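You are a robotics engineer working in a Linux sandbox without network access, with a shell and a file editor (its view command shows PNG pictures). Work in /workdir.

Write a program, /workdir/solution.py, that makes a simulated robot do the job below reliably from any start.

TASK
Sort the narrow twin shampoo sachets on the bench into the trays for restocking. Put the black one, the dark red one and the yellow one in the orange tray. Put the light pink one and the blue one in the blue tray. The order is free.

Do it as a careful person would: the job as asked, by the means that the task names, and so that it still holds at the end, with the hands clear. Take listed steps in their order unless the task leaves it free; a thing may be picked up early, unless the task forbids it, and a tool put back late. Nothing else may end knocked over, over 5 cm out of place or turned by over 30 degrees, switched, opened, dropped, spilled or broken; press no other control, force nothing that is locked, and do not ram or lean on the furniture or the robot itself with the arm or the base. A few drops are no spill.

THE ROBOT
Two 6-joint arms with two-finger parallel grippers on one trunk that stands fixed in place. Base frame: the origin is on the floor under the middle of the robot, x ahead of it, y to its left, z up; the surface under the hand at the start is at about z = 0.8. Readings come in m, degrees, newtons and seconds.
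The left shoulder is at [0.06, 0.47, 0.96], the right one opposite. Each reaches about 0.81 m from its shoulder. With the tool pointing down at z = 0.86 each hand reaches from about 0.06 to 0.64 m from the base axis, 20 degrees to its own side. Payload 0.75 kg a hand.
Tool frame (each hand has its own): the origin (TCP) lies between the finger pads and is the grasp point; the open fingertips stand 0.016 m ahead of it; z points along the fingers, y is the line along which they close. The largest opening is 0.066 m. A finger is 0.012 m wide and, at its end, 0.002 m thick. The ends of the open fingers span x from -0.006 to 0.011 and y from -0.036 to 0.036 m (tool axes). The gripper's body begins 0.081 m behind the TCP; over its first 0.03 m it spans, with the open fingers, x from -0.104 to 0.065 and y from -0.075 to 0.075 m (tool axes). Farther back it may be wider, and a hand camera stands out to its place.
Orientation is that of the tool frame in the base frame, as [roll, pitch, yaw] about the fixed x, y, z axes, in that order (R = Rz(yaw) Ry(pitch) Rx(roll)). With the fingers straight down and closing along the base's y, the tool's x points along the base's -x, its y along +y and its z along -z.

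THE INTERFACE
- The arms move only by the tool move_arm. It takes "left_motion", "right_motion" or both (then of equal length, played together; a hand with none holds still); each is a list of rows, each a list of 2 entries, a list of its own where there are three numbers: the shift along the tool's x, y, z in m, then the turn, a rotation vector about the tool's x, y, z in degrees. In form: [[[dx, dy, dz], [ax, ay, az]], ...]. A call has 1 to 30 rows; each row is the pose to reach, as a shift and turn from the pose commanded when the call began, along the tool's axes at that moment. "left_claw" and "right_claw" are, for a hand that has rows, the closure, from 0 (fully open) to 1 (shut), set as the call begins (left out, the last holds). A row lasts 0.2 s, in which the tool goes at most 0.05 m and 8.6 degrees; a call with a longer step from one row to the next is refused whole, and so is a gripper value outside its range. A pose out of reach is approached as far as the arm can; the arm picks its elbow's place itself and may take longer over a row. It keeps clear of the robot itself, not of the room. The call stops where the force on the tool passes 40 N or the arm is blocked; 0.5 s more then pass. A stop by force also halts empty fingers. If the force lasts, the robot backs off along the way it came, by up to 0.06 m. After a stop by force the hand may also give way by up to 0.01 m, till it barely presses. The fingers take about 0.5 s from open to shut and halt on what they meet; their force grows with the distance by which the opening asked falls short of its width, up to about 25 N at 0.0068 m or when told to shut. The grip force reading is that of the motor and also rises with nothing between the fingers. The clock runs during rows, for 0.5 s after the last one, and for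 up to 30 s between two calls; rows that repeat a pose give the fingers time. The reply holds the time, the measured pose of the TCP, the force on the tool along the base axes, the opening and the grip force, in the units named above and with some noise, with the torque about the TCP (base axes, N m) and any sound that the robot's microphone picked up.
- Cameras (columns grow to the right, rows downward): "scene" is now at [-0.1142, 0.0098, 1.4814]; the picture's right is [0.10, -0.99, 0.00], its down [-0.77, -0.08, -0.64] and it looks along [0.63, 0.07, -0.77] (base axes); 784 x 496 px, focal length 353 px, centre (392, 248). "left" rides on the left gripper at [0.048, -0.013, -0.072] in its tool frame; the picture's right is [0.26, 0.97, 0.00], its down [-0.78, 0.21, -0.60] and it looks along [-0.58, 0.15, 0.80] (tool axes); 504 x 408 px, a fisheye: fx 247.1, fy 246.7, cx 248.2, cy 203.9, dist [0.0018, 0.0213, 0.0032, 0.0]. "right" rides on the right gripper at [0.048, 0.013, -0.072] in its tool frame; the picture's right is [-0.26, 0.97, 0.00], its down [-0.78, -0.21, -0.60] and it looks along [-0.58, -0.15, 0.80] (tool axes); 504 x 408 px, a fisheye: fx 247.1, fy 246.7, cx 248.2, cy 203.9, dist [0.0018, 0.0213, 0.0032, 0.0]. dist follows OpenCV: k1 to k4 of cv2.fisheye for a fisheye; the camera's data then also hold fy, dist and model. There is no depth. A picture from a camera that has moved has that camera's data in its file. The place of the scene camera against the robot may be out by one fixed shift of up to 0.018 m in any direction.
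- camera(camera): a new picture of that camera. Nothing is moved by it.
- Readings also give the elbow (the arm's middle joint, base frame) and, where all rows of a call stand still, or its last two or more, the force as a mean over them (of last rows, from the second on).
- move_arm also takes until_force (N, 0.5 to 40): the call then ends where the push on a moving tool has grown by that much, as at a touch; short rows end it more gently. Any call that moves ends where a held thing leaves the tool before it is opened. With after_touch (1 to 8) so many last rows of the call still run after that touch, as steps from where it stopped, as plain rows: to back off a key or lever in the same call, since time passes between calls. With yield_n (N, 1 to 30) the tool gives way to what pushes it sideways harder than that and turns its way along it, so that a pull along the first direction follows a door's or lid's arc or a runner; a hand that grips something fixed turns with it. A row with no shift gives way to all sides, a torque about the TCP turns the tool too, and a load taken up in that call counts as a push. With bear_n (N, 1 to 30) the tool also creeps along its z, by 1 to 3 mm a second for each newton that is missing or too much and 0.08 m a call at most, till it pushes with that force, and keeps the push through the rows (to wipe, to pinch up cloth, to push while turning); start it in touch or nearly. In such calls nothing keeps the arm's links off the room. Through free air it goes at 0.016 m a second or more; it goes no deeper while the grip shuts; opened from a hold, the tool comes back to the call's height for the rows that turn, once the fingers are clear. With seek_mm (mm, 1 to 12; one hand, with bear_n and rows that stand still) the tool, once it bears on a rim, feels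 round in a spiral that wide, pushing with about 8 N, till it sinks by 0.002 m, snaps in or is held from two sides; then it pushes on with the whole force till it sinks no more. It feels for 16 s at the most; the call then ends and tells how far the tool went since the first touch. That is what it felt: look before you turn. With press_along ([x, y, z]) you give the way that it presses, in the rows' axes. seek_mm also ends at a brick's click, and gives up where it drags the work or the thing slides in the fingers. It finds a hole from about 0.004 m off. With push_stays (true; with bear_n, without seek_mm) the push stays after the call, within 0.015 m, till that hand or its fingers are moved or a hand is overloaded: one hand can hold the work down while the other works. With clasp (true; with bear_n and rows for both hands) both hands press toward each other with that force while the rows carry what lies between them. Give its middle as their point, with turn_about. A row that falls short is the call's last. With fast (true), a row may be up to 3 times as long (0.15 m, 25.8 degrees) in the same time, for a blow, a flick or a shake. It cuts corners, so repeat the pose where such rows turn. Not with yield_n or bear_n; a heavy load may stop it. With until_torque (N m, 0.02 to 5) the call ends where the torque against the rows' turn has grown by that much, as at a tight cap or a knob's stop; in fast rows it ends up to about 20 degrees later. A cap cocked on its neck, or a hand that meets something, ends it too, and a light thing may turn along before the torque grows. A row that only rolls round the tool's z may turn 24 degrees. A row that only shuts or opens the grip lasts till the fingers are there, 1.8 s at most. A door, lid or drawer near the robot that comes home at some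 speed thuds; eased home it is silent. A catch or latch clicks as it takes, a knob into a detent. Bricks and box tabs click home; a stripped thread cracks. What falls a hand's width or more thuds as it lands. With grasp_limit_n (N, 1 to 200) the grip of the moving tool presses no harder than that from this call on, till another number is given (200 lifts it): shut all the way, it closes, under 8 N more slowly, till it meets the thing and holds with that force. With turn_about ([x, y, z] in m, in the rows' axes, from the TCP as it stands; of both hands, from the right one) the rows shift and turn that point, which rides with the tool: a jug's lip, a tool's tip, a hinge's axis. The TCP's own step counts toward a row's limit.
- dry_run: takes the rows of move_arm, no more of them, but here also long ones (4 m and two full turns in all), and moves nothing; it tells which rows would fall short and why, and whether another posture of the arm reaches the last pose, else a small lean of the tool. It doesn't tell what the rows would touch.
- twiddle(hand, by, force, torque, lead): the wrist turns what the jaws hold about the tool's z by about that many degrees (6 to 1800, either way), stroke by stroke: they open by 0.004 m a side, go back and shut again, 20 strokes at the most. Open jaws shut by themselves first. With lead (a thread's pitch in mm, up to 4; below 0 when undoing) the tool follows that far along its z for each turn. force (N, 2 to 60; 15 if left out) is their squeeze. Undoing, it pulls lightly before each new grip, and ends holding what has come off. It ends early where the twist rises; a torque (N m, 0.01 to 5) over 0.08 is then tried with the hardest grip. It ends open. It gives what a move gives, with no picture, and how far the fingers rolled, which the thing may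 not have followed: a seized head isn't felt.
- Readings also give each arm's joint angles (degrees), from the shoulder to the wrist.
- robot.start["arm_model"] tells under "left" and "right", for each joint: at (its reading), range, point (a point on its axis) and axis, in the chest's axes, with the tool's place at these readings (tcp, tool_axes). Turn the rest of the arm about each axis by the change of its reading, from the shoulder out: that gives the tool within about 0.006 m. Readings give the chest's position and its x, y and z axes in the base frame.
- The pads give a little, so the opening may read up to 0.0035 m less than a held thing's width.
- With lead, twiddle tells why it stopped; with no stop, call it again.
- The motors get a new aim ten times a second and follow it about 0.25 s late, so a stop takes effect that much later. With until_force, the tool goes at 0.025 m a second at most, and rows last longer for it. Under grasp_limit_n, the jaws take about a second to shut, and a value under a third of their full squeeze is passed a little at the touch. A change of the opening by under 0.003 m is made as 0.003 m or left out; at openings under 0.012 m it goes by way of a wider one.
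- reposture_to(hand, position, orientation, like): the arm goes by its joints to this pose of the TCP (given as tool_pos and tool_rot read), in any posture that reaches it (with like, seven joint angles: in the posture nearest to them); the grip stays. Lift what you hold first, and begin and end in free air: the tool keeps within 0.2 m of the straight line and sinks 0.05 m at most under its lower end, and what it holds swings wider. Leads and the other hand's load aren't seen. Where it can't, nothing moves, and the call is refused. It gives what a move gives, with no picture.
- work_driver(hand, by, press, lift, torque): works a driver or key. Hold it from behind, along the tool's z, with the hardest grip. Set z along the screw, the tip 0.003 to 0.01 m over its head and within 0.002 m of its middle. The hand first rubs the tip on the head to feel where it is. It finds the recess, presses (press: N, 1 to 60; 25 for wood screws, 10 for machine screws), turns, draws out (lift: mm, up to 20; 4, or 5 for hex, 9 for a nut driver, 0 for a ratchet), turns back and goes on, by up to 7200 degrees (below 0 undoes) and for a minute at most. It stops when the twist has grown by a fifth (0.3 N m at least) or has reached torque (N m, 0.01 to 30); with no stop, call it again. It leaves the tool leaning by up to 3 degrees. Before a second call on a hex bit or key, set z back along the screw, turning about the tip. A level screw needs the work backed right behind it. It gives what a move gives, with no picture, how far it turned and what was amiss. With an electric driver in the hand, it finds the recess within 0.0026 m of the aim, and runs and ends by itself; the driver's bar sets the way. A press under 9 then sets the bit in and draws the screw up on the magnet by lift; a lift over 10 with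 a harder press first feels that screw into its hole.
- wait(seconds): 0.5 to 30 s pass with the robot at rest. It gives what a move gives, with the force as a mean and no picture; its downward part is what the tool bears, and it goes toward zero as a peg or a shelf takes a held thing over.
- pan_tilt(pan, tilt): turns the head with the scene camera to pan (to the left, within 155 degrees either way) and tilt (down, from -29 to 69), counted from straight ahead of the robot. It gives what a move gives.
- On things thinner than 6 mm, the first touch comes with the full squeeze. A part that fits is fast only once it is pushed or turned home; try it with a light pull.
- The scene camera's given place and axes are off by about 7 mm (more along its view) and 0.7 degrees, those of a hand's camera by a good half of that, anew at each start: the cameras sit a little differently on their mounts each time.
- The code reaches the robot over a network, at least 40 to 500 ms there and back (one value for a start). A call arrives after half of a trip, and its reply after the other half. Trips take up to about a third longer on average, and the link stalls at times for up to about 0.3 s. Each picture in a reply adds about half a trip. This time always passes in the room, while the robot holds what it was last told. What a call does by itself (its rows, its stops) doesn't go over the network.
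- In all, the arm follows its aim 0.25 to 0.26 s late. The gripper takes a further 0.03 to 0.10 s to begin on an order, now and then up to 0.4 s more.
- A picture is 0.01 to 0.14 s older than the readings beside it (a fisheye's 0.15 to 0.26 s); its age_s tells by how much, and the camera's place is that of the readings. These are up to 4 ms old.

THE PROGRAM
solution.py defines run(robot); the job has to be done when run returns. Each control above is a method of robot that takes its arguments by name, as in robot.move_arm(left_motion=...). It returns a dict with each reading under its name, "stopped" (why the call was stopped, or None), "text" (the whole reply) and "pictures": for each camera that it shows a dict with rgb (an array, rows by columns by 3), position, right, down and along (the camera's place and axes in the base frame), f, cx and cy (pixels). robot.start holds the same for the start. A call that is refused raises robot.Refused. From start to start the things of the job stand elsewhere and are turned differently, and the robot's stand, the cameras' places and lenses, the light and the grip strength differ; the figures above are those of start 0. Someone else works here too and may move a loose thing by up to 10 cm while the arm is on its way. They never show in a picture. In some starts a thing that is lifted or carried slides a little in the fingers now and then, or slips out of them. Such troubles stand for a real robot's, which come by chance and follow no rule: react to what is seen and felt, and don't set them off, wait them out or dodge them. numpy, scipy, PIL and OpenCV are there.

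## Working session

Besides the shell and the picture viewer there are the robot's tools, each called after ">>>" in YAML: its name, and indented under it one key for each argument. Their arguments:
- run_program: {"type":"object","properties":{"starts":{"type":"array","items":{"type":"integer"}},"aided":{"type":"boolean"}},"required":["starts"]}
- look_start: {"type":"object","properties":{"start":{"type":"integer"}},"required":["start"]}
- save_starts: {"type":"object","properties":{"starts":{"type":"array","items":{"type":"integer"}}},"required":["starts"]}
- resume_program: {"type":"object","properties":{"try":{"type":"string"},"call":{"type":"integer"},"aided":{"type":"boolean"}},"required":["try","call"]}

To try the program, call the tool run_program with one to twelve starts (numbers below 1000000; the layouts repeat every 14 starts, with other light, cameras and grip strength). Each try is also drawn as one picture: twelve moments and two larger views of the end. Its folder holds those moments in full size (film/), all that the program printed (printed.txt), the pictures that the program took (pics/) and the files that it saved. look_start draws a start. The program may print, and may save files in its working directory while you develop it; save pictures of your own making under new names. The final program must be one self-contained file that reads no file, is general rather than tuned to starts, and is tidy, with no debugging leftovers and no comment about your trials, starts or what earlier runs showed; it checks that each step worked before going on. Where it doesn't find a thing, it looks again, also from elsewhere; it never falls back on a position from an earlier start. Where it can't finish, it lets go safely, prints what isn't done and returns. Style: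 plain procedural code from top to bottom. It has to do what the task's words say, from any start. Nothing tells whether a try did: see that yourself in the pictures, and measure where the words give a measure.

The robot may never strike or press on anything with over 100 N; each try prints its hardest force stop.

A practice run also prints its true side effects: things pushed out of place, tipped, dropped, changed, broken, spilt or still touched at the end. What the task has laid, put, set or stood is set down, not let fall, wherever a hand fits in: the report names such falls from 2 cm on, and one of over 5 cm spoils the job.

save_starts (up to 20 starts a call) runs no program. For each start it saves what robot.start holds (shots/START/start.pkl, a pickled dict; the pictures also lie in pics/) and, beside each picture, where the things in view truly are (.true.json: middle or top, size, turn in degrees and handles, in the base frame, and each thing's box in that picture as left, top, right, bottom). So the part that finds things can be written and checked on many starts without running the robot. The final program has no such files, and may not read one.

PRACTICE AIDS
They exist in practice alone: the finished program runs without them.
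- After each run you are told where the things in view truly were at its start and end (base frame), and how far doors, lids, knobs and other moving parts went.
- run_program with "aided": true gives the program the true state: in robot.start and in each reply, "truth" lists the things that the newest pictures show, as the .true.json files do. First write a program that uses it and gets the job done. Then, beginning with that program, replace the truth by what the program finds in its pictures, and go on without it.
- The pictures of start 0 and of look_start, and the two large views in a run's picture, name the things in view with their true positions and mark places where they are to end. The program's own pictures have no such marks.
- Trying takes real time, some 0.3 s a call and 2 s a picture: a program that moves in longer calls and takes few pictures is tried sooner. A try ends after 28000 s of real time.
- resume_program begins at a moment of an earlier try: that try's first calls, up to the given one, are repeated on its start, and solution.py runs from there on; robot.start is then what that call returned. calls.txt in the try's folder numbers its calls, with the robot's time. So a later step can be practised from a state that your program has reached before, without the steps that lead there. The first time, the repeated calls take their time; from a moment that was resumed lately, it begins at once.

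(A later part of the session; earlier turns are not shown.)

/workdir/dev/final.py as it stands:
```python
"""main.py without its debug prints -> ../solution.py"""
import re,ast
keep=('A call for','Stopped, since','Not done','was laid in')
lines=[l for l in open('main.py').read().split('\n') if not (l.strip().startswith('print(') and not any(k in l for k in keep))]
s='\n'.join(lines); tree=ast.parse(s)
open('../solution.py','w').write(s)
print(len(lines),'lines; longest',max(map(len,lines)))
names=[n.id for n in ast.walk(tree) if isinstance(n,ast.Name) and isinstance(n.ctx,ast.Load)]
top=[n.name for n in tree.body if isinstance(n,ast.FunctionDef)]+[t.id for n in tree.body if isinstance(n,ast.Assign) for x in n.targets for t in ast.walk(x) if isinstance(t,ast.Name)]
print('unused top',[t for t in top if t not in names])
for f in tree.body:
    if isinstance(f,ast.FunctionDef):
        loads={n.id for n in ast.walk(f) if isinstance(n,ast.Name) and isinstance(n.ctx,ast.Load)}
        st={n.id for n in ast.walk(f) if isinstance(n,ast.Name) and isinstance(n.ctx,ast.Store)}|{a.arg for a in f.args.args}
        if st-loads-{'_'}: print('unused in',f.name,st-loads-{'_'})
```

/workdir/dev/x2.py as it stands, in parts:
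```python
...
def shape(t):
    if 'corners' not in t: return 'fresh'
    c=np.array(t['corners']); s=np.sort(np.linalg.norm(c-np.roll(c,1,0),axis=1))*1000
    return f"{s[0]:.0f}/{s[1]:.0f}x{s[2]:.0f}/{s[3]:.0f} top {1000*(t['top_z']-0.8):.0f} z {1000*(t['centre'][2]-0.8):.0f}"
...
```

```bash
cd /workdir/dev; cp main.py main_v11sweep.py; cp main_v10.py main.py; python final.py; md5sum ../solution.py ../runs/027_start54/solution.py
```

```text
1031 lines; longest 120
unused top ['run']
c091bb327ede0e669dfe6dee2aaffc49  ../solution.py
c091bb327ede0e669dfe6dee2aaffc49  ../runs/027_start54/solution.py
```

>>> run_program:
  starts: [66,67,68,69,70,71,72,73,74,75,76,77]

```text
start 66: the program ran to its end; ended at 326 s after 210 calls; force stops 0; side effects: none; picture: runs/029_start66/film.png
truly, at the start (base frame, m): shampoo twin sachet middle [0.333, 0.027, 0.808], turned -168.0 degrees; softener tray middle [0.588, -0.067, 0.83], turned -14.0 degrees; shampoo twin sachet middle [0.325, 0.34, 0.809], turned -49.0 degrees; orange powder tray middle [0.639, 0.179, 0.83], turned -116.0 degrees; shampoo twin sachet middle [0.385, -0.279, 0.808], turned 19.0 degrees; shampoo twin sachet middle [0.429, 0.16, 0.809], turned -157.0 degrees; shampoo twin sachet middle [0.486, 0.443, 0.808], turned 55.0 degrees; kitchen scale tare button middle [0.514, -0.34, 0.819], slid to -0.0 (shut 0.0, open 0.002)
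truly, at the end (base frame, m): shampoo twin sachet middle [0.593, -0.036, 0.811]; softener tray middle [0.588, -0.067, 0.83], turned -14.0 degrees; shampoo twin sachet middle [0.655, 0.176, 0.811]; orange powder tray middle [0.637, 0.18, 0.83], turned -116.0 degrees; shampoo twin sachet middle [0.571, -0.067, 0.81]; shampoo twin sachet middle [0.665, 0.167, 0.816]; shampoo twin sachet middle [0.615, 0.199, 0.809]
truly, parts that move: kitchen scale tare button slides from 0 (shut) to 2 (open) mm: -0 at the start, -0 to -0 on the way, -0 at the end; right bench drawer slides from 0 (shut) to 330 (open) mm: 0 at the start, 0 to 0 on the way, 0 at the end; spray bottle trigger turns from 0 (shut) to 20 (open) degrees: -0 at the start, -0 to -0 on the way, -0 at the end

start 67: the program ran to its end; ended at 295 s after 201 calls; force stops 0; side effects: none; picture: runs/029_start67/film.png
truly, at the start (base frame, m): shampoo twin sachet middle [0.443, -0.01, 0.808], turned -116.0 degrees; softener tray middle [0.615, -0.065, 0.83], turned -96.0 degrees; shampoo twin sachet middle [0.336, 0.286, 0.809], turned 57.0 degrees; orange powder tray middle [0.571, 0.158, 0.83], turned -7.0 degrees; shampoo twin sachet middle [0.373, -0.148, 0.808], turned -134.0 degrees; shampoo twin sachet middle [0.291, 0.113, 0.809], turned -162.0 degrees; shampoo twin sachet middle [0.537, 0.438, 0.808], turned -59.0 degrees; kitchen scale tare button middle [0.514, -0.34, 0.819], slid to -0.0 (shut 0.0, open 0.002)
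truly, at the end (base frame, m): shampoo twin sachet middle [0.628, -0.072, 0.809]; softener tray middle [0.613, -0.066, 0.83], turned -97.0 degrees; shampoo twin sachet middle [0.573, 0.196, 0.809]; orange powder tray middle [0.571, 0.158, 0.83], turned -7.0 degrees; shampoo twin sachet middle [0.567, 0.145, 0.824]; shampoo twin sachet middle [0.57, 0.129, 0.809]; kitchen scale tare button middle [0.514, -0.34, 0.819], slid to -0.0 (shut 0.0, open 0.002)
truly, parts that move: kitchen scale tare button slides from 0 (shut) to 2 (open) mm: -0 at the start, -0 to -0 on the way, -0 at the end; spray bottle trigger turns from 0 (shut) to 20 (open) degrees: -0 at the start, -0 to -0 on the way, -0 at the end
The black sachet was laid in the orange tray and is nowhere else, but it shows poorly there.

start 68: the program ran to its end; ended at 291 s after 209 calls; force stops 0; side effects: none; picture: runs/029_start68/film.png
truly, at the start (base frame, m): shampoo twin sachet middle [0.261, -0.096, 0.808], turned -179.0 degrees; softener tray middle [0.564, -0.112, 0.83], turned 1.0 degrees; shampoo twin sachet middle [0.415, 0.103, 0.809], turned 149.0 degrees; orange powder tray middle [0.609, 0.101, 0.83], turned -82.0 degrees; shampoo twin sachet middle [0.311, -0.408, 0.808], turned -14.0 degrees; shampoo twin sachet middle [0.277, 0.079, 0.809], turned 51.0 degrees; shampoo twin sachet middle [0.434, 0.291, 0.808], turned 153.0 degrees; kitchen scale tare button middle [0.514, -0.44, 0.819], slid to -0.0 (shut 0.0, open 0.002); kitchen scale middle [0.6, -0.385, 0.809], turned -90.0 degrees
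truly, at the end (base frame, m): shampoo twin sachet middle [0.549, -0.129, 0.809]; softener tray middle [0.564, -0.112, 0.83], turned 1.0 degrees; shampoo twin sachet middle [0.634, 0.105, 0.82]; orange powder tray middle [0.609, 0.101, 0.83], turned -82.0 degrees; shampoo twin sachet middle [0.559, -0.082, 0.81]; shampoo twin sachet middle [0.585, 0.115, 0.81]; shampoo twin sachet middle [0.648, 0.104, 0.81]
truly, parts that move: kitchen scale tare button slides from 0 (shut) to 2 (open) mm: -0 at the start, -0 to -0 on the way, -0 at the end; right bench drawer slides from 0 (shut) to 330 (open) mm: 0 at the start, 0 to 0 on the way, 0 at the end; left bench drawer slides from 0 (shut) to 330 (open) mm: 0 at the start, 0 to 0 on the way, 0 at the end

start 69: the program ran to its end; ended at 308 s after 210 calls; force stops 0; side effects: none; picture: runs/029_start69/film.png
truly, at the start (base frame, m): shampoo twin sachet middle [0.39, -0.101, 0.808], turned -87.0 degrees; softener tray middle [0.594, -0.107, 0.83], turned 162.0 degrees; shampoo twin sachet middle [0.261, 0.225, 0.809], turned -6.0 degrees; orange powder tray middle [0.667, 0.218, 0.83], turned -163.0 degrees; shampoo twin sachet middle [0.247, -0.192, 0.808], turned 152.0 degrees; shampoo twin sachet middle [0.371, 0.047, 0.809], turned 74.0 degrees; shampoo twin sachet middle [0.543, 0.417, 0.808], turned 67.0 degrees
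truly, at the end (base frame, m): shampoo twin sachet middle [0.579, -0.111, 0.81]; softener tray middle [0.594, -0.109, 0.83], turned 162.0 degrees; shampoo twin sachet middle [0.659, 0.171, 0.815]; orange powder tray middle [0.669, 0.216, 0.83], turned -162.0 degrees; shampoo twin sachet middle [0.616, -0.087, 0.809]; shampoo twin sachet middle [0.656, 0.169, 0.815]; shampoo twin sachet middle [0.65, 0.18, 0.813]; kitchen scale tare button middle [0.514, -0.39, 0.819], slid to -0.0 (shut 0.0, open 0.002)
truly, parts that move: kitchen scale tare button slides from 0 (shut) to 2 (open) mm: -0 at the start, -0 to -0 on the way, -0 at the end; spray bottle trigger turns from 0 (shut) to 20 (open) degrees: -0 at the start, -0 to -0 on the way, -0 at the end; middle bench drawer slides from 0 (shut) to 330 (open) mm: -0 at the start, -0 to -0 on the way, -0 at the end
The black sachet was laid in the orange tray and is nowhere else, but it shows poorly there.

start 70: the program ran to its end; ended at 289 s after 196 calls; force stops 0; side effects: none; picture: runs/029_start70/film.png
truly, at the start (base frame, m): shampoo twin sachet middle [0.281, -0.04, 0.808], turned 95.0 degrees; softener tray middle [0.579, -0.046, 0.83], turned 3.0 degrees; shampoo twin sachet middle [0.325, 0.374, 0.809], turned 107.0 degrees; orange powder tray middle [0.605, 0.175, 0.83], turned 97.0 degrees; shampoo twin sachet middle [0.263, -0.227, 0.808], turned 80.0 degrees; shampoo twin sachet middle [0.346, 0.211, 0.809], turned 93.0 degrees; shampoo twin sachet middle [0.546, 0.472, 0.808], turned -23.0 degrees; middle bench drawer middle [0.407, -0.18, 0.664], slid to -0.0 (shut 0.0, open 0.33); kitchen scale tare button middle [0.514, -0.34, 0.819], slid to -0.0 (shut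 0.0, open 0.002)
truly, at the end (base frame, m): shampoo twin sachet middle [0.569, -0.073, 0.809]; softener tray middle [0.579, -0.046, 0.83], turned 3.0 degrees; shampoo twin sachet middle [0.617, 0.163, 0.812]; orange powder tray middle [0.605, 0.175, 0.83], turned 97.0 degrees; shampoo twin sachet middle [0.584, -0.004, 0.809]; shampoo twin sachet middle [0.583, 0.177, 0.809]; shampoo twin sachet middle [0.651, 0.177, 0.814]
truly, parts that move: middle bench drawer slides from 0 (shut) to 330 (open) mm: -0 at the start, -0 to -0 on the way, -0 at the end; kitchen scale tare button slides from 0 (shut) to 2 (open) mm: -0 at the start, -0 to -0 on the way, -0 at the end; left bench drawer slides from 0 (shut) to 330 (open) mm: 0 at the start, 0 to 0 on the way, 0 at the end; spray bottle trigger turns from 0 (shut) to 20 (open) degrees: -0 at the start, -0 to -0 on the way, -0 at the end

start 71: the program ran to its end; ended at 267 s after 201 calls; force stops 1, the hardest at 40 N; side effects: none; picture: runs/029_start71/film.png
truly, at the start (base frame, m): shampoo twin sachet middle [0.324, -0.086, 0.808], turned -175.0 degrees; softener tray middle [0.482, -0.081, 0.83], turned -85.0 degrees; shampoo twin sachet middle [0.282, 0.221, 0.809], turned 35.0 degrees; orange powder tray middle [0.606, 0.166, 0.83], turned -73.0 degrees; shampoo twin sachet middle [0.368, -0.306, 0.808], turned 118.0 degrees; shampoo twin sachet middle [0.288, 0.065, 0.809], turned -150.0 degrees; shampoo twin sachet middle [0.4, 0.375, 0.808], turned 115.0 degrees
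truly, at the end (base frame, m): shampoo twin sachet middle [0.502, -0.067, 0.809]; softener tray middle [0.482, -0.081, 0.83], turned -85.0 degrees; shampoo twin sachet middle [0.646, 0.173, 0.808]; orange powder tray middle [0.606, 0.166, 0.83], turned -72.0 degrees; shampoo twin sachet middle [0.454, -0.075, 0.809]; shampoo twin sachet middle [0.631, 0.17, 0.815]; shampoo twin sachet middle [0.59, 0.178, 0.81]; kitchen scale tare button middle [0.514, -0.39, 0.819], slid to -0.0 (shut 0.0, open 0.002)
truly, parts that move: right bench drawer slides from 0 (shut) to 330 (open) mm: 0 at the start, 0 to 0 on the way, 0 at the end; kitchen scale tare button slides from 0 (shut) to 2 (open) mm: -0 at the start, -0 to -0 on the way, -0 at the end

start 72: the program ran to its end; ended at 507 s after 255 calls; force stops 0; side effects: none; picture: runs/029_start72/film.png
truly, at the start (base frame, m): shampoo twin sachet middle [0.309, -0.113, 0.808], turned 135.0 degrees; softener tray middle [0.661, -0.132, 0.83], turned 171.0 degrees; shampoo twin sachet middle [0.378, 0.204, 0.809], turned -42.0 degrees; orange powder tray middle [0.604, 0.111, 0.83], turned 90.0 degrees; shampoo twin sachet middle [0.433, -0.256, 0.808], turned 56.0 degrees; shampoo twin sachet middle [0.45, -0.111, 0.809], turned 3.0 degrees; shampoo twin sachet middle [0.555, 0.411, 0.808], turned 68.0 degrees
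truly, at the end (base frame, m): shampoo twin sachet middle [0.65, -0.133, 0.81]; softener tray middle [0.661, -0.133, 0.83], turned 171.0 degrees; shampoo twin sachet middle [0.64, 0.112, 0.813]; orange powder tray middle [0.604, 0.111, 0.83], turned 90.0 degrees; shampoo twin sachet middle [0.665, -0.1, 0.815]; shampoo twin sachet middle [0.618, 0.121, 0.809]; shampoo twin sachet middle [0.566, 0.127, 0.809]
truly, parts that move: left bench drawer slides from 0 (shut) to 330 (open) mm: 0 at the start, 0 to 0 on the way, 0 at the end; middle bench drawer slides from 0 (shut) to 330 (open) mm: -0 at the start, -0 to -0 on the way, -0 at the end; kitchen scale tare button slides from 0 (shut) to 2 (open) mm: -0 at the start, -0 to -0 on the way, -0 at the end; spray bottle trigger turns from 0 (shut) to 20 (open) degrees: -0 at the start, -0 to -0 on the way, -0 at the end

start 73: the program ran to its end; ended at 274 s after 198 calls; force stops 0; side effects: none; picture: runs/029_start73/film.png
truly, at the start (base frame, m): shampoo twin sachet middle [0.303, -0.004, 0.808], turned -144.0 degrees; softener tray middle [0.53, -0.037, 0.83], turned -170.0 degrees; shampoo twin sachet middle [0.28, 0.165, 0.809], turned 146.0 degrees; orange powder tray middle [0.654, 0.173, 0.83], turned 15.0 degrees; shampoo twin sachet middle [0.369, -0.213, 0.808], turned -154.0 degrees; shampoo twin sachet middle [0.491, 0.137, 0.809], turned 0.0 degrees; shampoo twin sachet middle [0.471, 0.511, 0.808], turned 72.0 degrees; middle bench drawer middle [0.407, -0.18, 0.664], slid to -0.0 (shut 0.0, open 0.33); kitchen scale tare button middle [0.514, -0.34, 0.819], slid to -0.0 (shut 0.0, open 0.002)
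truly, at the end (base frame, m): shampoo twin sachet middle [0.52, -0.058, 0.809]; softener tray middle [0.53, -0.037, 0.83], turned -170.0 degrees; shampoo twin sachet middle [0.66, 0.144, 0.808]; orange powder tray middle [0.655, 0.173, 0.83], turned 15.0 degrees; shampoo twin sachet middle [0.527, -0.019, 0.814]; shampoo twin sachet middle [0.669, 0.15, 0.815]; shampoo twin sachet middle [0.637, 0.191, 0.81]
truly, parts that move: middle bench drawer slides from 0 (shut) to 330 (open) mm: -0 at the start, -0 to -0 on the way, -0 at the end; kitchen scale tare button slides from 0 (shut) to 2 (open) mm: -0 at the start, -0 to -0 on the way, -0 at the end; left bench drawer slides from 0 (shut) to 330 (open) mm: 0 at the start, 0 to 0 on the way, 0 at the end

start 74: the program ran to its end; ended at 330 s after 204 calls; force stops 2, the hardest at 40 N; side effects: none; picture: runs/029_start74/film.png
truly, at the start (base frame, m): shampoo twin sachet middle [0.437, -0.152, 0.808], turned 174.0 degrees; softener tray middle [0.656, -0.197, 0.83], turned 48.0 degrees; shampoo twin sachet middle [0.388, 0.229, 0.809], turned 16.0 degrees; orange powder tray middle [0.587, 0.044, 0.83], turned -161.0 degrees; shampoo twin sachet middle [0.31, -0.249, 0.808], turned 47.0 degrees; shampoo twin sachet middle [0.267, -0.034, 0.809], turned 101.0 degrees; shampoo twin sachet middle [0.513, 0.249, 0.808], turned -98.0 degrees; left bench drawer middle [0.407, 0.163, 0.664], slid to 0.0 (shut 0.0, open 0.33); middle bench drawer middle [0.407, -0.33, 0.664], slid to -0.0 (shut 0.0, open 0.33)
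truly, at the end (base frame, m): shampoo twin sachet middle [0.697, -0.215, 0.81]; softener tray middle [0.656, -0.197, 0.83], turned 48.0 degrees; shampoo twin sachet middle [0.602, 0.003, 0.811]; orange powder tray middle [0.588, 0.043, 0.83], turned -161.0 degrees; shampoo twin sachet middle [0.628, -0.188, 0.809]; shampoo twin sachet middle [0.595, 0.031, 0.812]; shampoo twin sachet middle [0.578, 0.056, 0.809]; kitchen scale tare button middle [0.514, -0.49, 0.819], slid to -0.0 (shut 0.0, open 0.002)
truly, parts that move: left bench drawer slides from 0 (shut) to 330 (open) mm: 0 at the start, 0 to 0 on the way, 0 at the end; middle bench drawer slides from 0 (shut) to 330 (open) mm: -0 at the start, -0 to -0 on the way, -0 at the end; kitchen scale tare button slides from 0 (shut) to 2 (open) mm: -0 at the start, -0 to -0 on the way, -0 at the end; spray bottle trigger turns from 0 (shut) to 20 (open) degrees: -0 at the start, -0 to -0 on the way, -0 at the end

start 75: the program ran to its end; ended at 283 s after 194 calls; force stops 0; side effects: none; picture: runs/029_start75/film.png
truly, at the start (base frame, m): shampoo twin sachet middle [0.26, -0.115, 0.808], turned -52.0 degrees; softener tray middle [0.585, -0.083, 0.83], turned 21.0 degrees; shampoo twin sachet middle [0.392, 0.137, 0.809], turned -172.0 degrees; orange powder tray middle [0.625, 0.149, 0.83], turned -150.0 degrees; shampoo twin sachet middle [0.258, -0.268, 0.808], turned 81.0 degrees; shampoo twin sachet middle [0.302, 0.076, 0.809], turned -169.0 degrees; shampoo twin sachet middle [0.349, 0.341, 0.808], turned -64.0 degrees; left bench drawer middle [0.407, 0.263, 0.664], slid to 0.0 (shut 0.0, open 0.33)
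truly, at the end (base frame, m): shampoo twin sachet middle [0.575, -0.057, 0.809]; softener tray middle [0.585, -0.083, 0.83], turned 21.0 degrees; shampoo twin sachet middle [0.631, 0.141, 0.831]; orange powder tray middle [0.625, 0.149, 0.83], turned -150.0 degrees; shampoo twin sachet middle [0.606, -0.099, 0.809]; shampoo twin sachet middle [0.628, 0.135, 0.816]; shampoo twin sachet middle [0.608, 0.164, 0.809]; kitchen scale tare button middle [0.514, -0.39, 0.819], slid to -0.0 (shut 0.0, open 0.002)
truly, parts that move: left bench drawer slides from 0 (shut) to 330 (open) mm: 0 at the start, 0 to 0 on the way, 0 at the end; middle bench drawer slides from 0 (shut) to 330 (open) mm: -0 at the start, -0 to -0 on the way, -0 at the end; kitchen scale tare button slides from 0 (shut) to 2 (open) mm: -0 at the start, -0 to -0 on the way, -0 at the end; spray bottle trigger turns from 0 (shut) to 20 (open) degrees: -0 at the start, -0 to -0 on the way, -0 at the end

start 76: the program ran to its end; ended at 347 s after 208 calls; force stops 0; side effects: none; picture: runs/029_start76/film.png
truly, at the start (base frame, m): shampoo twin sachet middle [0.289, -0.119, 0.808], turned 53.0 degrees; softener tray middle [0.66, -0.076, 0.83], turned 14.0 degrees; shampoo twin sachet middle [0.286, 0.233, 0.809], turned -152.0 degrees; orange powder tray middle [0.618, 0.123, 0.83], turned 176.0 degrees; shampoo twin sachet middle [0.393, -0.307, 0.808], turned 63.0 degrees; shampoo twin sachet middle [0.411, 0.105, 0.809], turned 22.0 degrees; shampoo twin sachet middle [0.465, 0.357, 0.808], turned 103.0 degrees
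truly, at the end (base frame, m): shampoo twin sachet middle [0.631, -0.07, 0.812]; softener tray middle [0.66, -0.077, 0.83], turned 15.0 degrees; shampoo twin sachet middle [0.616, 0.089, 0.809]; orange powder tray middle [0.618, 0.123, 0.83], turned 176.0 degrees; shampoo twin sachet middle [0.656, -0.096, 0.809]; shampoo twin sachet middle [0.61, 0.108, 0.823]; shampoo twin sachet middle [0.607, 0.148, 0.81]; kitchen scale tare button middle [0.514, -0.39, 0.819], slid to -0.0 (shut 0.0, open 0.002)
truly, parts that move: kitchen scale tare button slides from 0 (shut) to 2 (open) mm: -0 at the start, -0 to -0 on the way, -0 at the end; right bench drawer slides from 0 (shut) to 330 (open) mm: 0 at the start, 0 to 0 on the way, 0 at the end; spray bottle trigger turns from 0 (shut) to 20 (open) degrees: -0 at the start, -0 to -0 on the way, -0 at the end
The black sachet was laid in the orange tray and is nowhere else, but it shows poorly there.

start 77: the program ran to its end; ended at 403 s after 234 calls; force stops 0; side effects: none; picture: runs/029_start77/film.png
truly, at the start (base frame, m): shampoo twin sachet middle [0.418, -0.375, 0.808], turned -164.0 degrees; softener tray middle [0.596, -0.349, 0.83], turned -7.0 degrees; shampoo twin sachet middle [0.351, 0.157, 0.809], turned -7.0 degrees; orange powder tray middle [0.561, -0.107, 0.83], turned 165.0 degrees; shampoo twin sachet middle [0.294, -0.345, 0.808], turned -102.0 degrees; shampoo twin sachet middle [0.251, -0.087, 0.809], turned -147.0 degrees; shampoo twin sachet middle [0.554, 0.139, 0.808], turned 59.0 degrees; kitchen scale tare button middle [0.514, -0.59, 0.819], slid to -0.0 (shut 0.0, open 0.002); kitchen scale middle [0.6, -0.535, 0.809], turned -90.0 degrees
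truly, at the end (base frame, m): shampoo twin sachet middle [0.604, -0.317, 0.809]; softener tray middle [0.596, -0.349, 0.83], turned -7.0 degrees; shampoo twin sachet middle [0.588, -0.084, 0.81]; orange powder tray middle [0.561, -0.107, 0.83], turned 165.0 degrees; shampoo twin sachet middle [0.598, -0.38, 0.808]; shampoo twin sachet middle [0.552, -0.134, 0.809]; shampoo twin sachet middle [0.56, -0.084, 0.817]; kitchen scale tare button middle [0.514, -0.59, 0.819], slid to -0.0 (shut 0.0, open 0.002)
truly, parts that move: kitchen scale tare button slides from 0 (shut) to 2 (open) mm: -0 at the start, -0 to -0 on the way, -0 at the end; spray bottle trigger turns from 0 (shut) to 20 (open) degrees: -0 at the start, -0 to -0 on the way, -0 at the end
```

```bash
cd /workdir; md5sum solution.py dev/final_v10.py; ls runs | tail -15; for d in runs/029_*; do echo $d $(ls $d/pics/*.png | sed 's/.*_//; s/.png//' | cut -c1 | tr -d '\n'); done; echo; for s in 67 72 75; do echo == $s; cat runs/029_start$s/printed.txt; ls runs/029_start$s; done
```

```text
c091bb327ede0e669dfe6dee2aaffc49  solution.py
c091bb327ede0e669dfe6dee2aaffc49  dev/final_v10.py
028_start41
028_start56
028_start64
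029_start66
029_start67
029_start68
029_start69
029_start70
029_start71
029_start72
029_start73
029_start74
029_start75
029_start76
029_start77
runs/029_start66 lrslrsllllllllslllllllllsrrrrrrrsrrrrrrrsllllllls
runs/029_start67 lrslrslllllllslllllllsrrrrrrrsrrrrrrrslllllllssslr
runs/029_start68 lrslrsrrrrrrrrsrrrrrrrslllllllslllllllsllllllls
runs/029_start69 lrslrslllllllslllllllsrrrrrrrsrrrrrrrslllllllssslr
runs/029_start70 lrslrslllllllslllllllsrrrrrrrsrrrrrrrsllllllls
runs/029_start71 lrslrsrrrrrrrrsrrrrrrrslllllllslllllllsllllllls
runs/029_start72 lrslrslllllllsllllsrrrrrrrsrrrrrrrsrrrrslllllllssslrsllllllls
runs/029_start73 lrslrsrrrrrrrsrrrrrrrslllllllslllllllsllllllls
runs/029_start74 lrslrsrrrrrrrsrrrrrrrslllllllslllllllsllllllls
runs/029_start75 lrslrsrrrrrrrsrrrrrrrslllllllslllllllsllllllls
runs/029_start76 lrslrslllllllslllllllsrrrrrrrsrrrrrrrslllllllssslr
runs/029_start77 lrslrsrrrrrrrsrrrrrrrsrrrrrrrsrrrrrrrrsllllsrrrrrrrrrs

== 67
The black sachet was laid in the orange tray and is nowhere else, but it shows poorly there.
calls.txt
film
film.png
pics
printed.txt
solution.py
== 72
calls.txt
film
film.png
pics
printed.txt
solution.py
== 75
calls.txt
film
film.png
pics
printed.txt
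solution.py
```

```bash
cd /workdir; cat dev/endpics.py; cat dev/mont.py; cat dev/chk2.py; wc solution.py
```

```text
"""last hand picture over each tray + the last scene picture at pan 0, a tile a run"""
import sys,glob,json,cv2,numpy as np
tiles=[]
for run in sorted(glob.glob(f'/workdir/runs/{sys.argv[1]}_*')):
    fs=sorted(glob.glob(run+'/pics/*scene.png'))
    fs=[f for f in fs if abs(json.load(open(f[:-3]+'json'))['along'][1])<0.1]
    f=fs[-1]; c=json.load(open(f[:-3]+'json')); im=cv2.imread(f)
    hsv=cv2.cvtColor(im,cv2.COLOR_BGR2HSV); m=(hsv[...,0]>100)&(hsv[...,0]<115)&(hsv[...,1]>150)&(hsv[...,2]>60); m[:, :250]=0; m[:,580:]=0; m[300:]=0
    y,x=np.median(np.argwhere(m),axis=0).astype(int)
    t=cv2.resize(im[y-45:y+40,x-135:x+50],None,fx=2.6,fy=2.6,interpolation=cv2.INTER_CUBIC)
    cv2.putText(t,run[-2:],(5,20),0,.7,(0,255,255),2); tiles.append(t)
cv2.imwrite('/workdir/my/a.png',np.vstack([np.hstack(tiles[i:i+3]) for i in range(0,len(tiles),3)]))
"""mont.py RUN [RUN...] : the hand pictures of the runs, one row (or more) a run"""
import sys,glob,cv2,numpy as np
rows=[]
for run in sys.argv[1:]:
    fs=[f for f in sorted(glob.glob(f'/workdir/runs/{run}/pics/*.png')) if 'scene' not in f]
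    ims=[]
    for f in fs:
        im=cv2.imread(f)[20:380,60:440].copy(); cv2.putText(im,run[:3]+' '+f.split('/')[-1][:-4],(5,20),0,0.6,(0,255,255),2); ims.append(cv2.resize(im,None,fx=.8,fy=.8,interpolation=cv2.INTER_AREA))
    while len(ims)%5: ims.append(0*ims[0])
    rows+=[np.hstack(ims[i:i+5]) for i in range(0,len(ims),5)]
cv2.imwrite('/workdir/my/a.png',np.vstack(rows))
import numpy as np
# blue, blue tray, dark red, orange tray, pink, black, yellow ; then tray starts
E={54:[(.55,-.122,.808),(.564,-.112,1),(.637,.089,.817),(.609,.101,-82),(.569,-.087,.81),(.573,.1,.81),(.635,.1,.81),(.564,-.112),(.609,.101)],
55:[(.585,-.141,.808),(.594,-.107,162),(.663,.201,.809),(.667,.218,-163),(.601,-.099,.81),(.635,.255,.809),(.658,.202,.821),(.594,-.107),(.667,.218)],
56:[(.567,-.049,.81),(.579,-.046,3),(.553,.201,.813),(.603,.175,98),(.581,-.009,.81),(.564,.172,.812),(.56,.191,.817),(.579,-.046),(.605,.175)],
57:[(.504,-.078,.809),(.482,-.081,-85),(.62,.159,.812),(.606,.166,-72),(.457,-.085,.809),(.661,.172,.814),(.577,.173,.81),(.482,-.081),(.606,.166)],
58:[(.661,-.171,.809),(.661,-.132,171),(.622,.091,.809),(.604,.111,90),(.64,-.123,.812),(.645,.113,.816),(.568,.137,.81),(.661,-.132),(.604,.111)],
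59:[(.518,-.043,.809),(.53,-.037,-170),(.669,.178,.817),(.655,.173,15),(.528,-.006,.813),(.634,.143,.822),(.656,.197,.811),(.53,-.037),(.654,.173)],
60:[(.669,-.208,.812),(.656,-.197,48),(.558,.064,.814),(.587,.044,-161),(.643,-.188,.809),(.563,.058,.819),(.573,.061,.814),(.656,-.197),(.587,.044)],
61:[(.58,-.057,.808),(.585,-.083,21),(.63,.13,.82),(.625,.149,-150),(.588,-.111,.809),(.646,.129,.809),(.605,.167,.809),(.585,-.083),(.625,.149)],
62:[(.659,-.054,.809),(.66,-.076,14),(.613,.087,.809),(.618,.123,176),(.642,-.107,.809),(.609,.107,.82),(.603,.155,.81),(.66,-.076),(.618,.123)],
63:[(.595,-.348,.808),(.587,-.369,-6),(.552,-.064,.808),(.561,-.107,165),(.602,-.381,.809),(.548,-.13,.809),(.569,-.095,.814),(.596,-.349),(.561,-.107)],
64:[(.633,-.197,.809),(.627,-.178,-177),(.617,.09,.817),(.581,.062,-81),(.625,-.155,.81),(.609,.052,.818),(.622,.046,.811),(.627,-.177),(.591,.058)],
65:[(.637,-.163,.808),(.671,-.168,92),(.491,.055,.818),(.521,.076,-90),(.684,-.17,.81),(.509,.078,.815),(.486,.088,.817),(.67,-.168),(.527,.079)]}
for s,(b,B,r,O,p,k,y,B0,O0) in E.items():
    out=[]
    for n,q,T in(('blue',b,B),('pink',p,B),('red',r,O),('black',k,O),('yellow',y,O)):
        a=np.radians(T[2]); d=np.subtract(q[:2],T[:2]); u,v=d@[np.cos(a),np.sin(a)],d@[-np.sin(a),np.cos(a)]
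        out.append(f'{n} {1000*u:+.0f},{1000*v:+.0f},z{1000*(q[2]-.8):.0f}'+('' if abs(u)<.089 and abs(v)<.059 and q[2]<.84 else ' OUT'))
    print(s,' | '.join(out),'|| trays moved mm',round(1000*np.hypot(*np.subtract(B[:2],B0))),round(1000*np.hypot(*np.subtract(O[:2],O0))))
 1030  6344 50177 solution.py
```

```bash
cd /workdir; ls runs/029_start67/pics | grep png | tr '\n' ' '; echo; ls runs/029_start67/film; for s in 66 68 69 70 71 73 74 76 77; do echo == $s; cat runs/029_start$s/printed.txt; done; python dev/endpics.py 029; cp my/a.png my/end029.png
```

```text
000_left.png 000_right.png 000_scene.png 001_left.png 002_right.png 007_scene.png 010_left.png 012_left.png 014_left.png 021_left.png 031_left.png 033_left.png 047_left.png 051_scene.png 054_left.png 056_left.png 058_left.png 064_left.png 074_left.png 076_left.png 091_left.png 094_scene.png 097_right.png 099_right.png 101_right.png 108_right.png 118_right.png 120_right.png 135_right.png 139_scene.png 143_right.png 145_right.png 147_right.png 152_right.png 162_right.png 165_right.png 179_right.png 183_scene.png 185_left.png 187_left.png 189_left.png 195_left.png 204_left.png 206_left.png 219_left.png 222_scene.png 224_scene.png 226_scene.png 228_left.png 232_right.png 
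00_0s.png
01_22s.png
02_39s.png
03_57s.png
04_85s.png
05_107s.png
06_131s.png
07_162s.png
08_192s.png
09_228s.png
10_263s.png
11_295s.png
== 66
== 68
== 69
The black sachet was laid in the orange tray and is nowhere else, but it shows poorly there.
== 70
== 71
== 73
== 74
== 76
The black sachet was laid in the orange tray and is nowhere else, but it shows poorly there.
== 77
```

View /workdir/runs/029_start67/film.png

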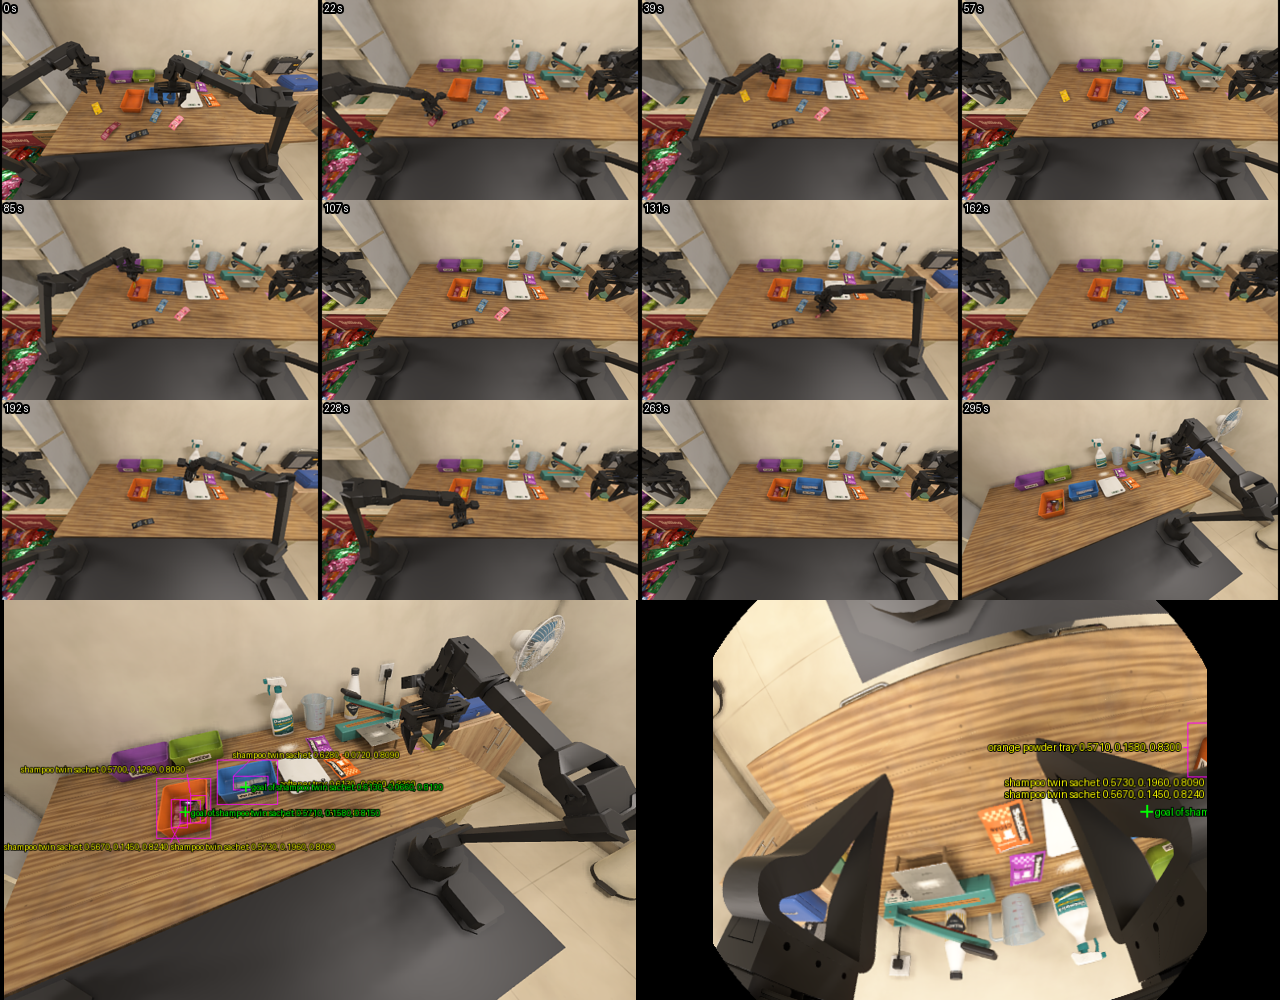

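View /workdir/my/end029.png

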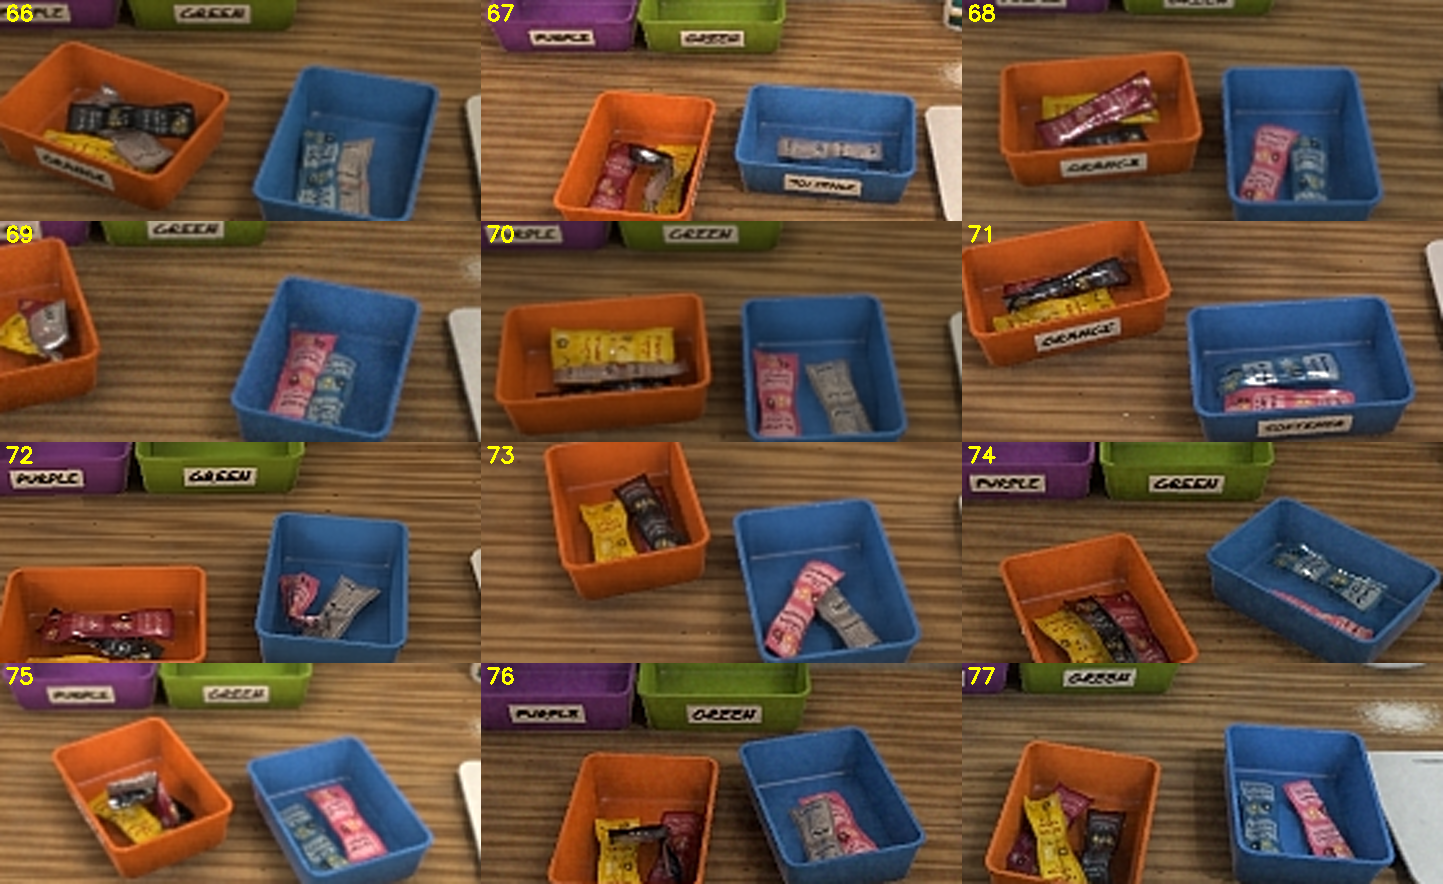

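```bash
cd /workdir; python - <<'E'
import cv2,numpy as np
def T(run,n,s=1.0):
    im=cv2.imread(f'runs/029_start{run}/pics/{n}.png'); cv2.putText(im,f'{run} {n}',(5,20),0,.7,(0,255,255),2); return im
a=np.hstack([T(67,'135_right'),T(67,'165_right'),T(67,'179_right')])
b=np.hstack([T(67,'206_left'),T(67,'219_left'),T(67,'118_right')])
cv2.imwrite('my/a67.png',np.vstack([a,b]))
E
python dev/mont.py 029_start72; python -c "
import cv2; im=cv2.imread('/workdir/my/a.png'); print(im.shape); h=im.shape[0]//2//288*288; cv2.imwrite('/workdir/my/a72a.png',im[:h]); cv2.imwrite('/workdir/my/a72b.png',im[h:])"; ls runs/029_start72/pics | grep png | tr '\n' ' '
```

```text
(2880, 1520, 3)
000_left.png 000_right.png 000_scene.png 001_left.png 002_right.png 008_scene.png 011_left.png 014_left.png 017_left.png 023_left.png 034_left.png 036_left.png 052_left.png 056_scene.png 059_left.png 061_left.png 064_left.png 071_left.png 084_scene.png 087_right.png 090_right.png 091_right.png 100_right.png 109_right.png 112_right.png 128_right.png 132_scene.png 134_right.png 138_right.png 140_right.png 148_right.png 157_right.png 159_right.png 174_right.png 177_scene.png 179_right.png 182_right.png 183_right.png 189_right.png 206_scene.png 208_left.png 210_left.png 212_left.png 218_left.png 227_left.png 229_left.png 241_left.png 244_scene.png 246_scene.png 248_scene.png 250_left.png 253_right.png 257_scene.png 259_left.png 261_left.png 263_left.png 268_left.png 277_left.png 279_left.png 293_left.png 296_scene.png 
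```

View /workdir/my/a67.png

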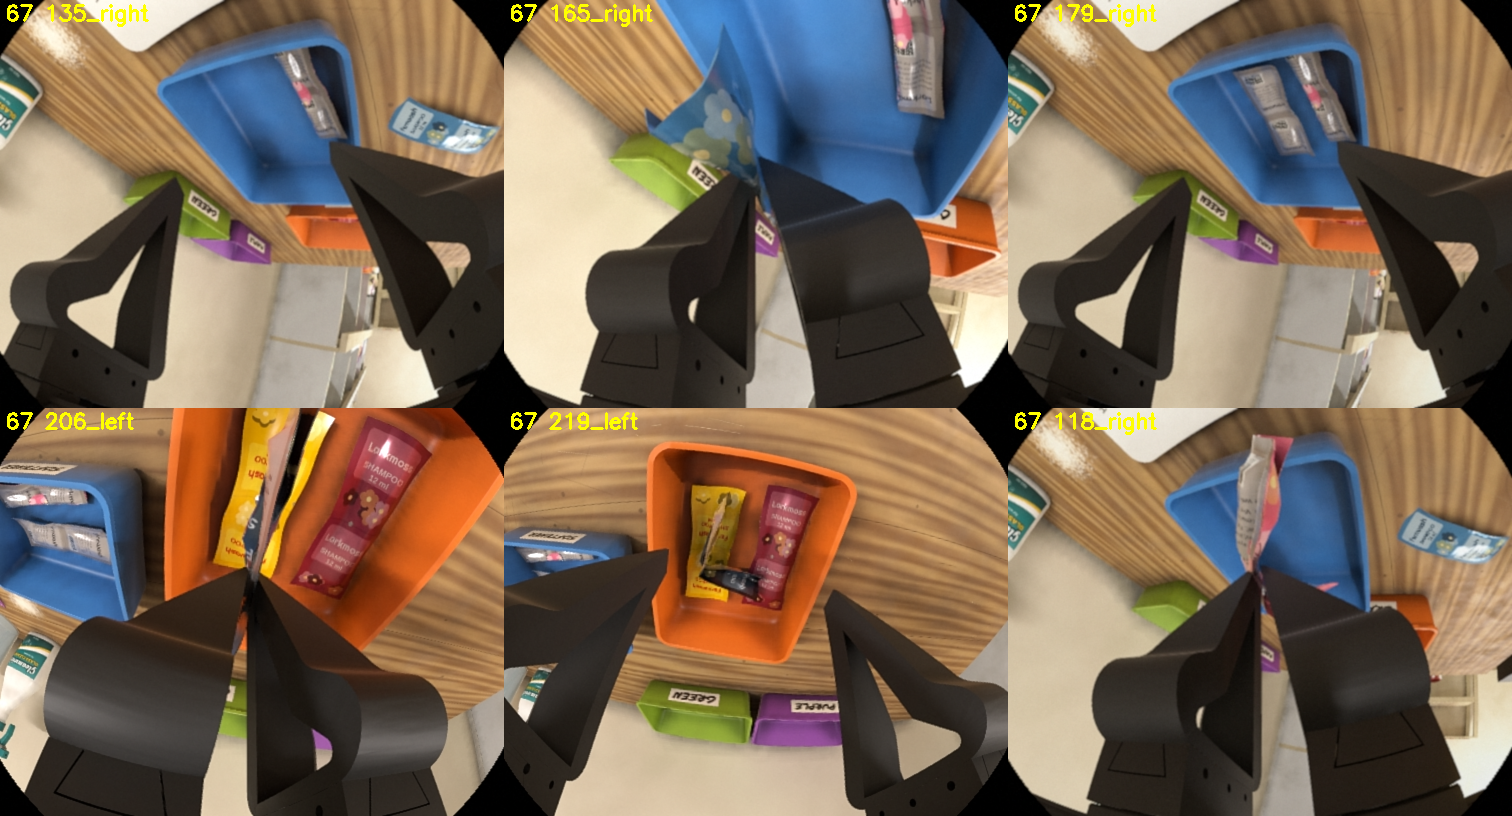

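View /workdir/runs/029_start72/film.png

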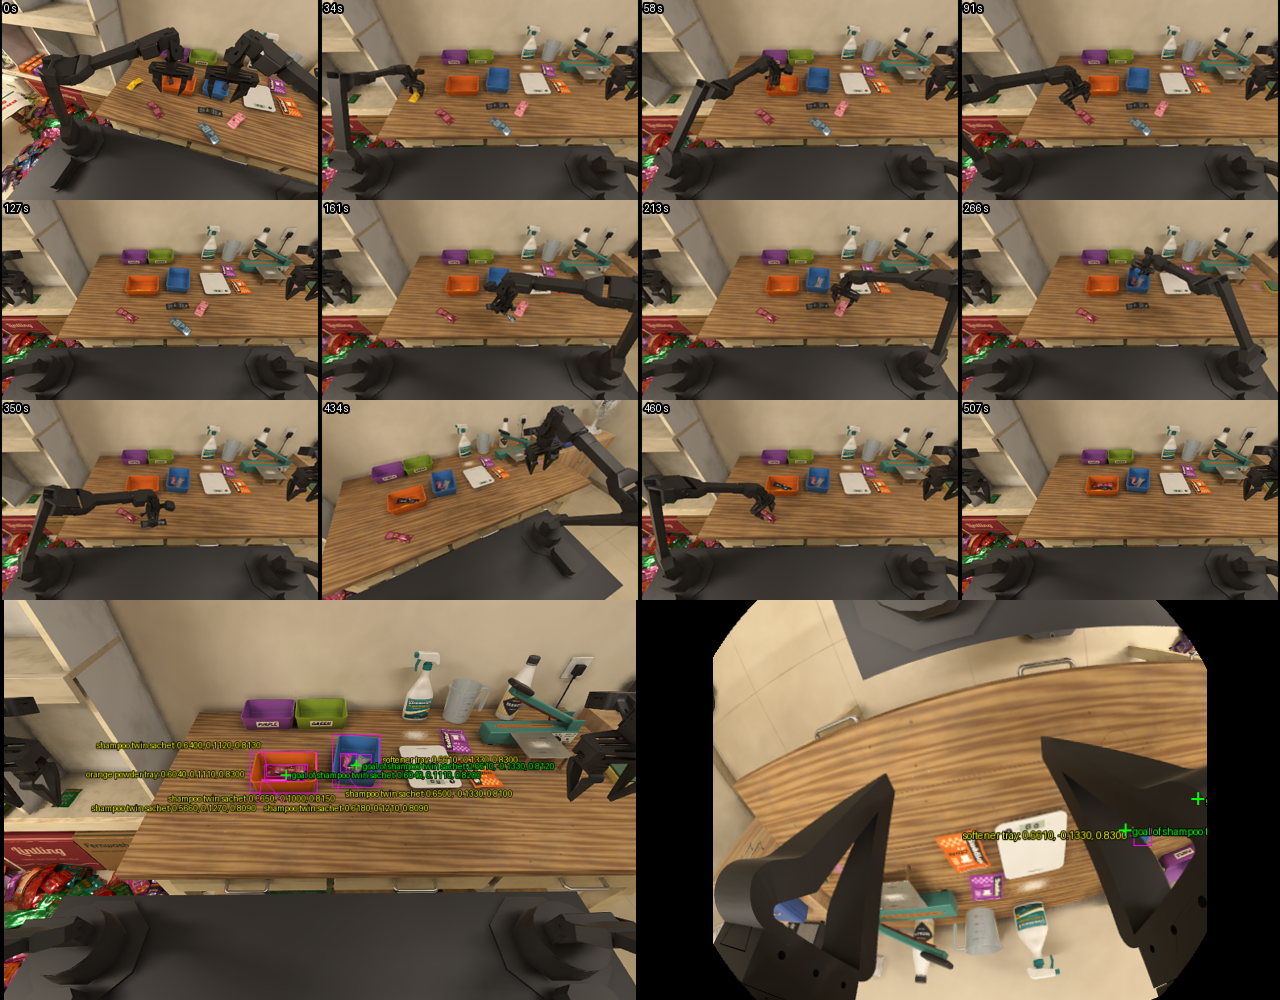

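```bash
cd /workdir; python - <<'E'
import cv2,numpy as np
def T(run,n):
    im=cv2.imread(f'runs/029_start{run}/pics/{n}.png')[20:380,60:440].copy(); cv2.putText(im,f'{run} {n}',(5,20),0,.7,(0,255,255),2); return im
rows=[[T(72,n) for n in r] for r in (['059_left','061_left','064_left','071_left'],['179_right','182_right','183_right','189_right'],['159_right','174_right','241_left','293_left'])]
cv2.imwrite('my/a72.png',np.vstack([np.hstack(r) for r in rows]))
E
sed -n '57,86p;178,208p' runs/029_start72/calls.txt | cut -c1-220
```

```text
57 112.3 s move_arm
58 113.5 s move_arm
59 115.2 s move_arm
60 117.5 s move_arm
61 119.0 s move_arm
62 120.6 s move_arm
63 124.5 s move_arm
64 126.1 s pan_tilt
65 126.6 s camera
66 135.1 s move_arm
67 135.7 s camera
68 138.0 s move_arm
69 139.7 s move_arm
70 140.3 s camera
71 141.5 s camera
72 143.5 s move_arm
73 145.0 s move_arm
74 146.8 s move_arm
75 148.9 s move_arm
76 150.9 s move_arm
77 152.9 s move_arm
78 153.4 s camera
79 155.4 s move_arm
80 157.6 s move_arm
81 159.1 s move_arm
82 161.3 s move_arm
83 162.8 s move_arm
84 166.7 s move_arm
85 168.2 s move_arm
86 168.7 s camera
178 348.0 s move_arm
179 349.7 s move_arm
180 351.9 s move_arm
181 353.9 s move_arm
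182 354.5 s camera
183 356.4 s move_arm
184 358.6 s move_arm
185 360.7 s move_arm
186 363.0 s move_arm
187 364.5 s move_arm
188 367.9 s move_arm
189 369.4 s move_arm
190 369.9 s camera
191 372.4 s move_arm
192 372.9 s camera
193 375.6 s move_arm
194 377.8 s move_arm
195 379.3 s move_arm
196 380.8 s move_arm
197 382.6 s move_arm
198 384.4 s move_arm
199 385.9 s move_arm
200 387.5 s move_arm
201 389.0 s move_arm
202 391.1 s move_arm
203 391.6 s camera
204 396.4 s move_arm
205 398.0 s pan_tilt
206 398.5 s camera
207 403.1 s pan_tilt
208 403.6 s camera
```

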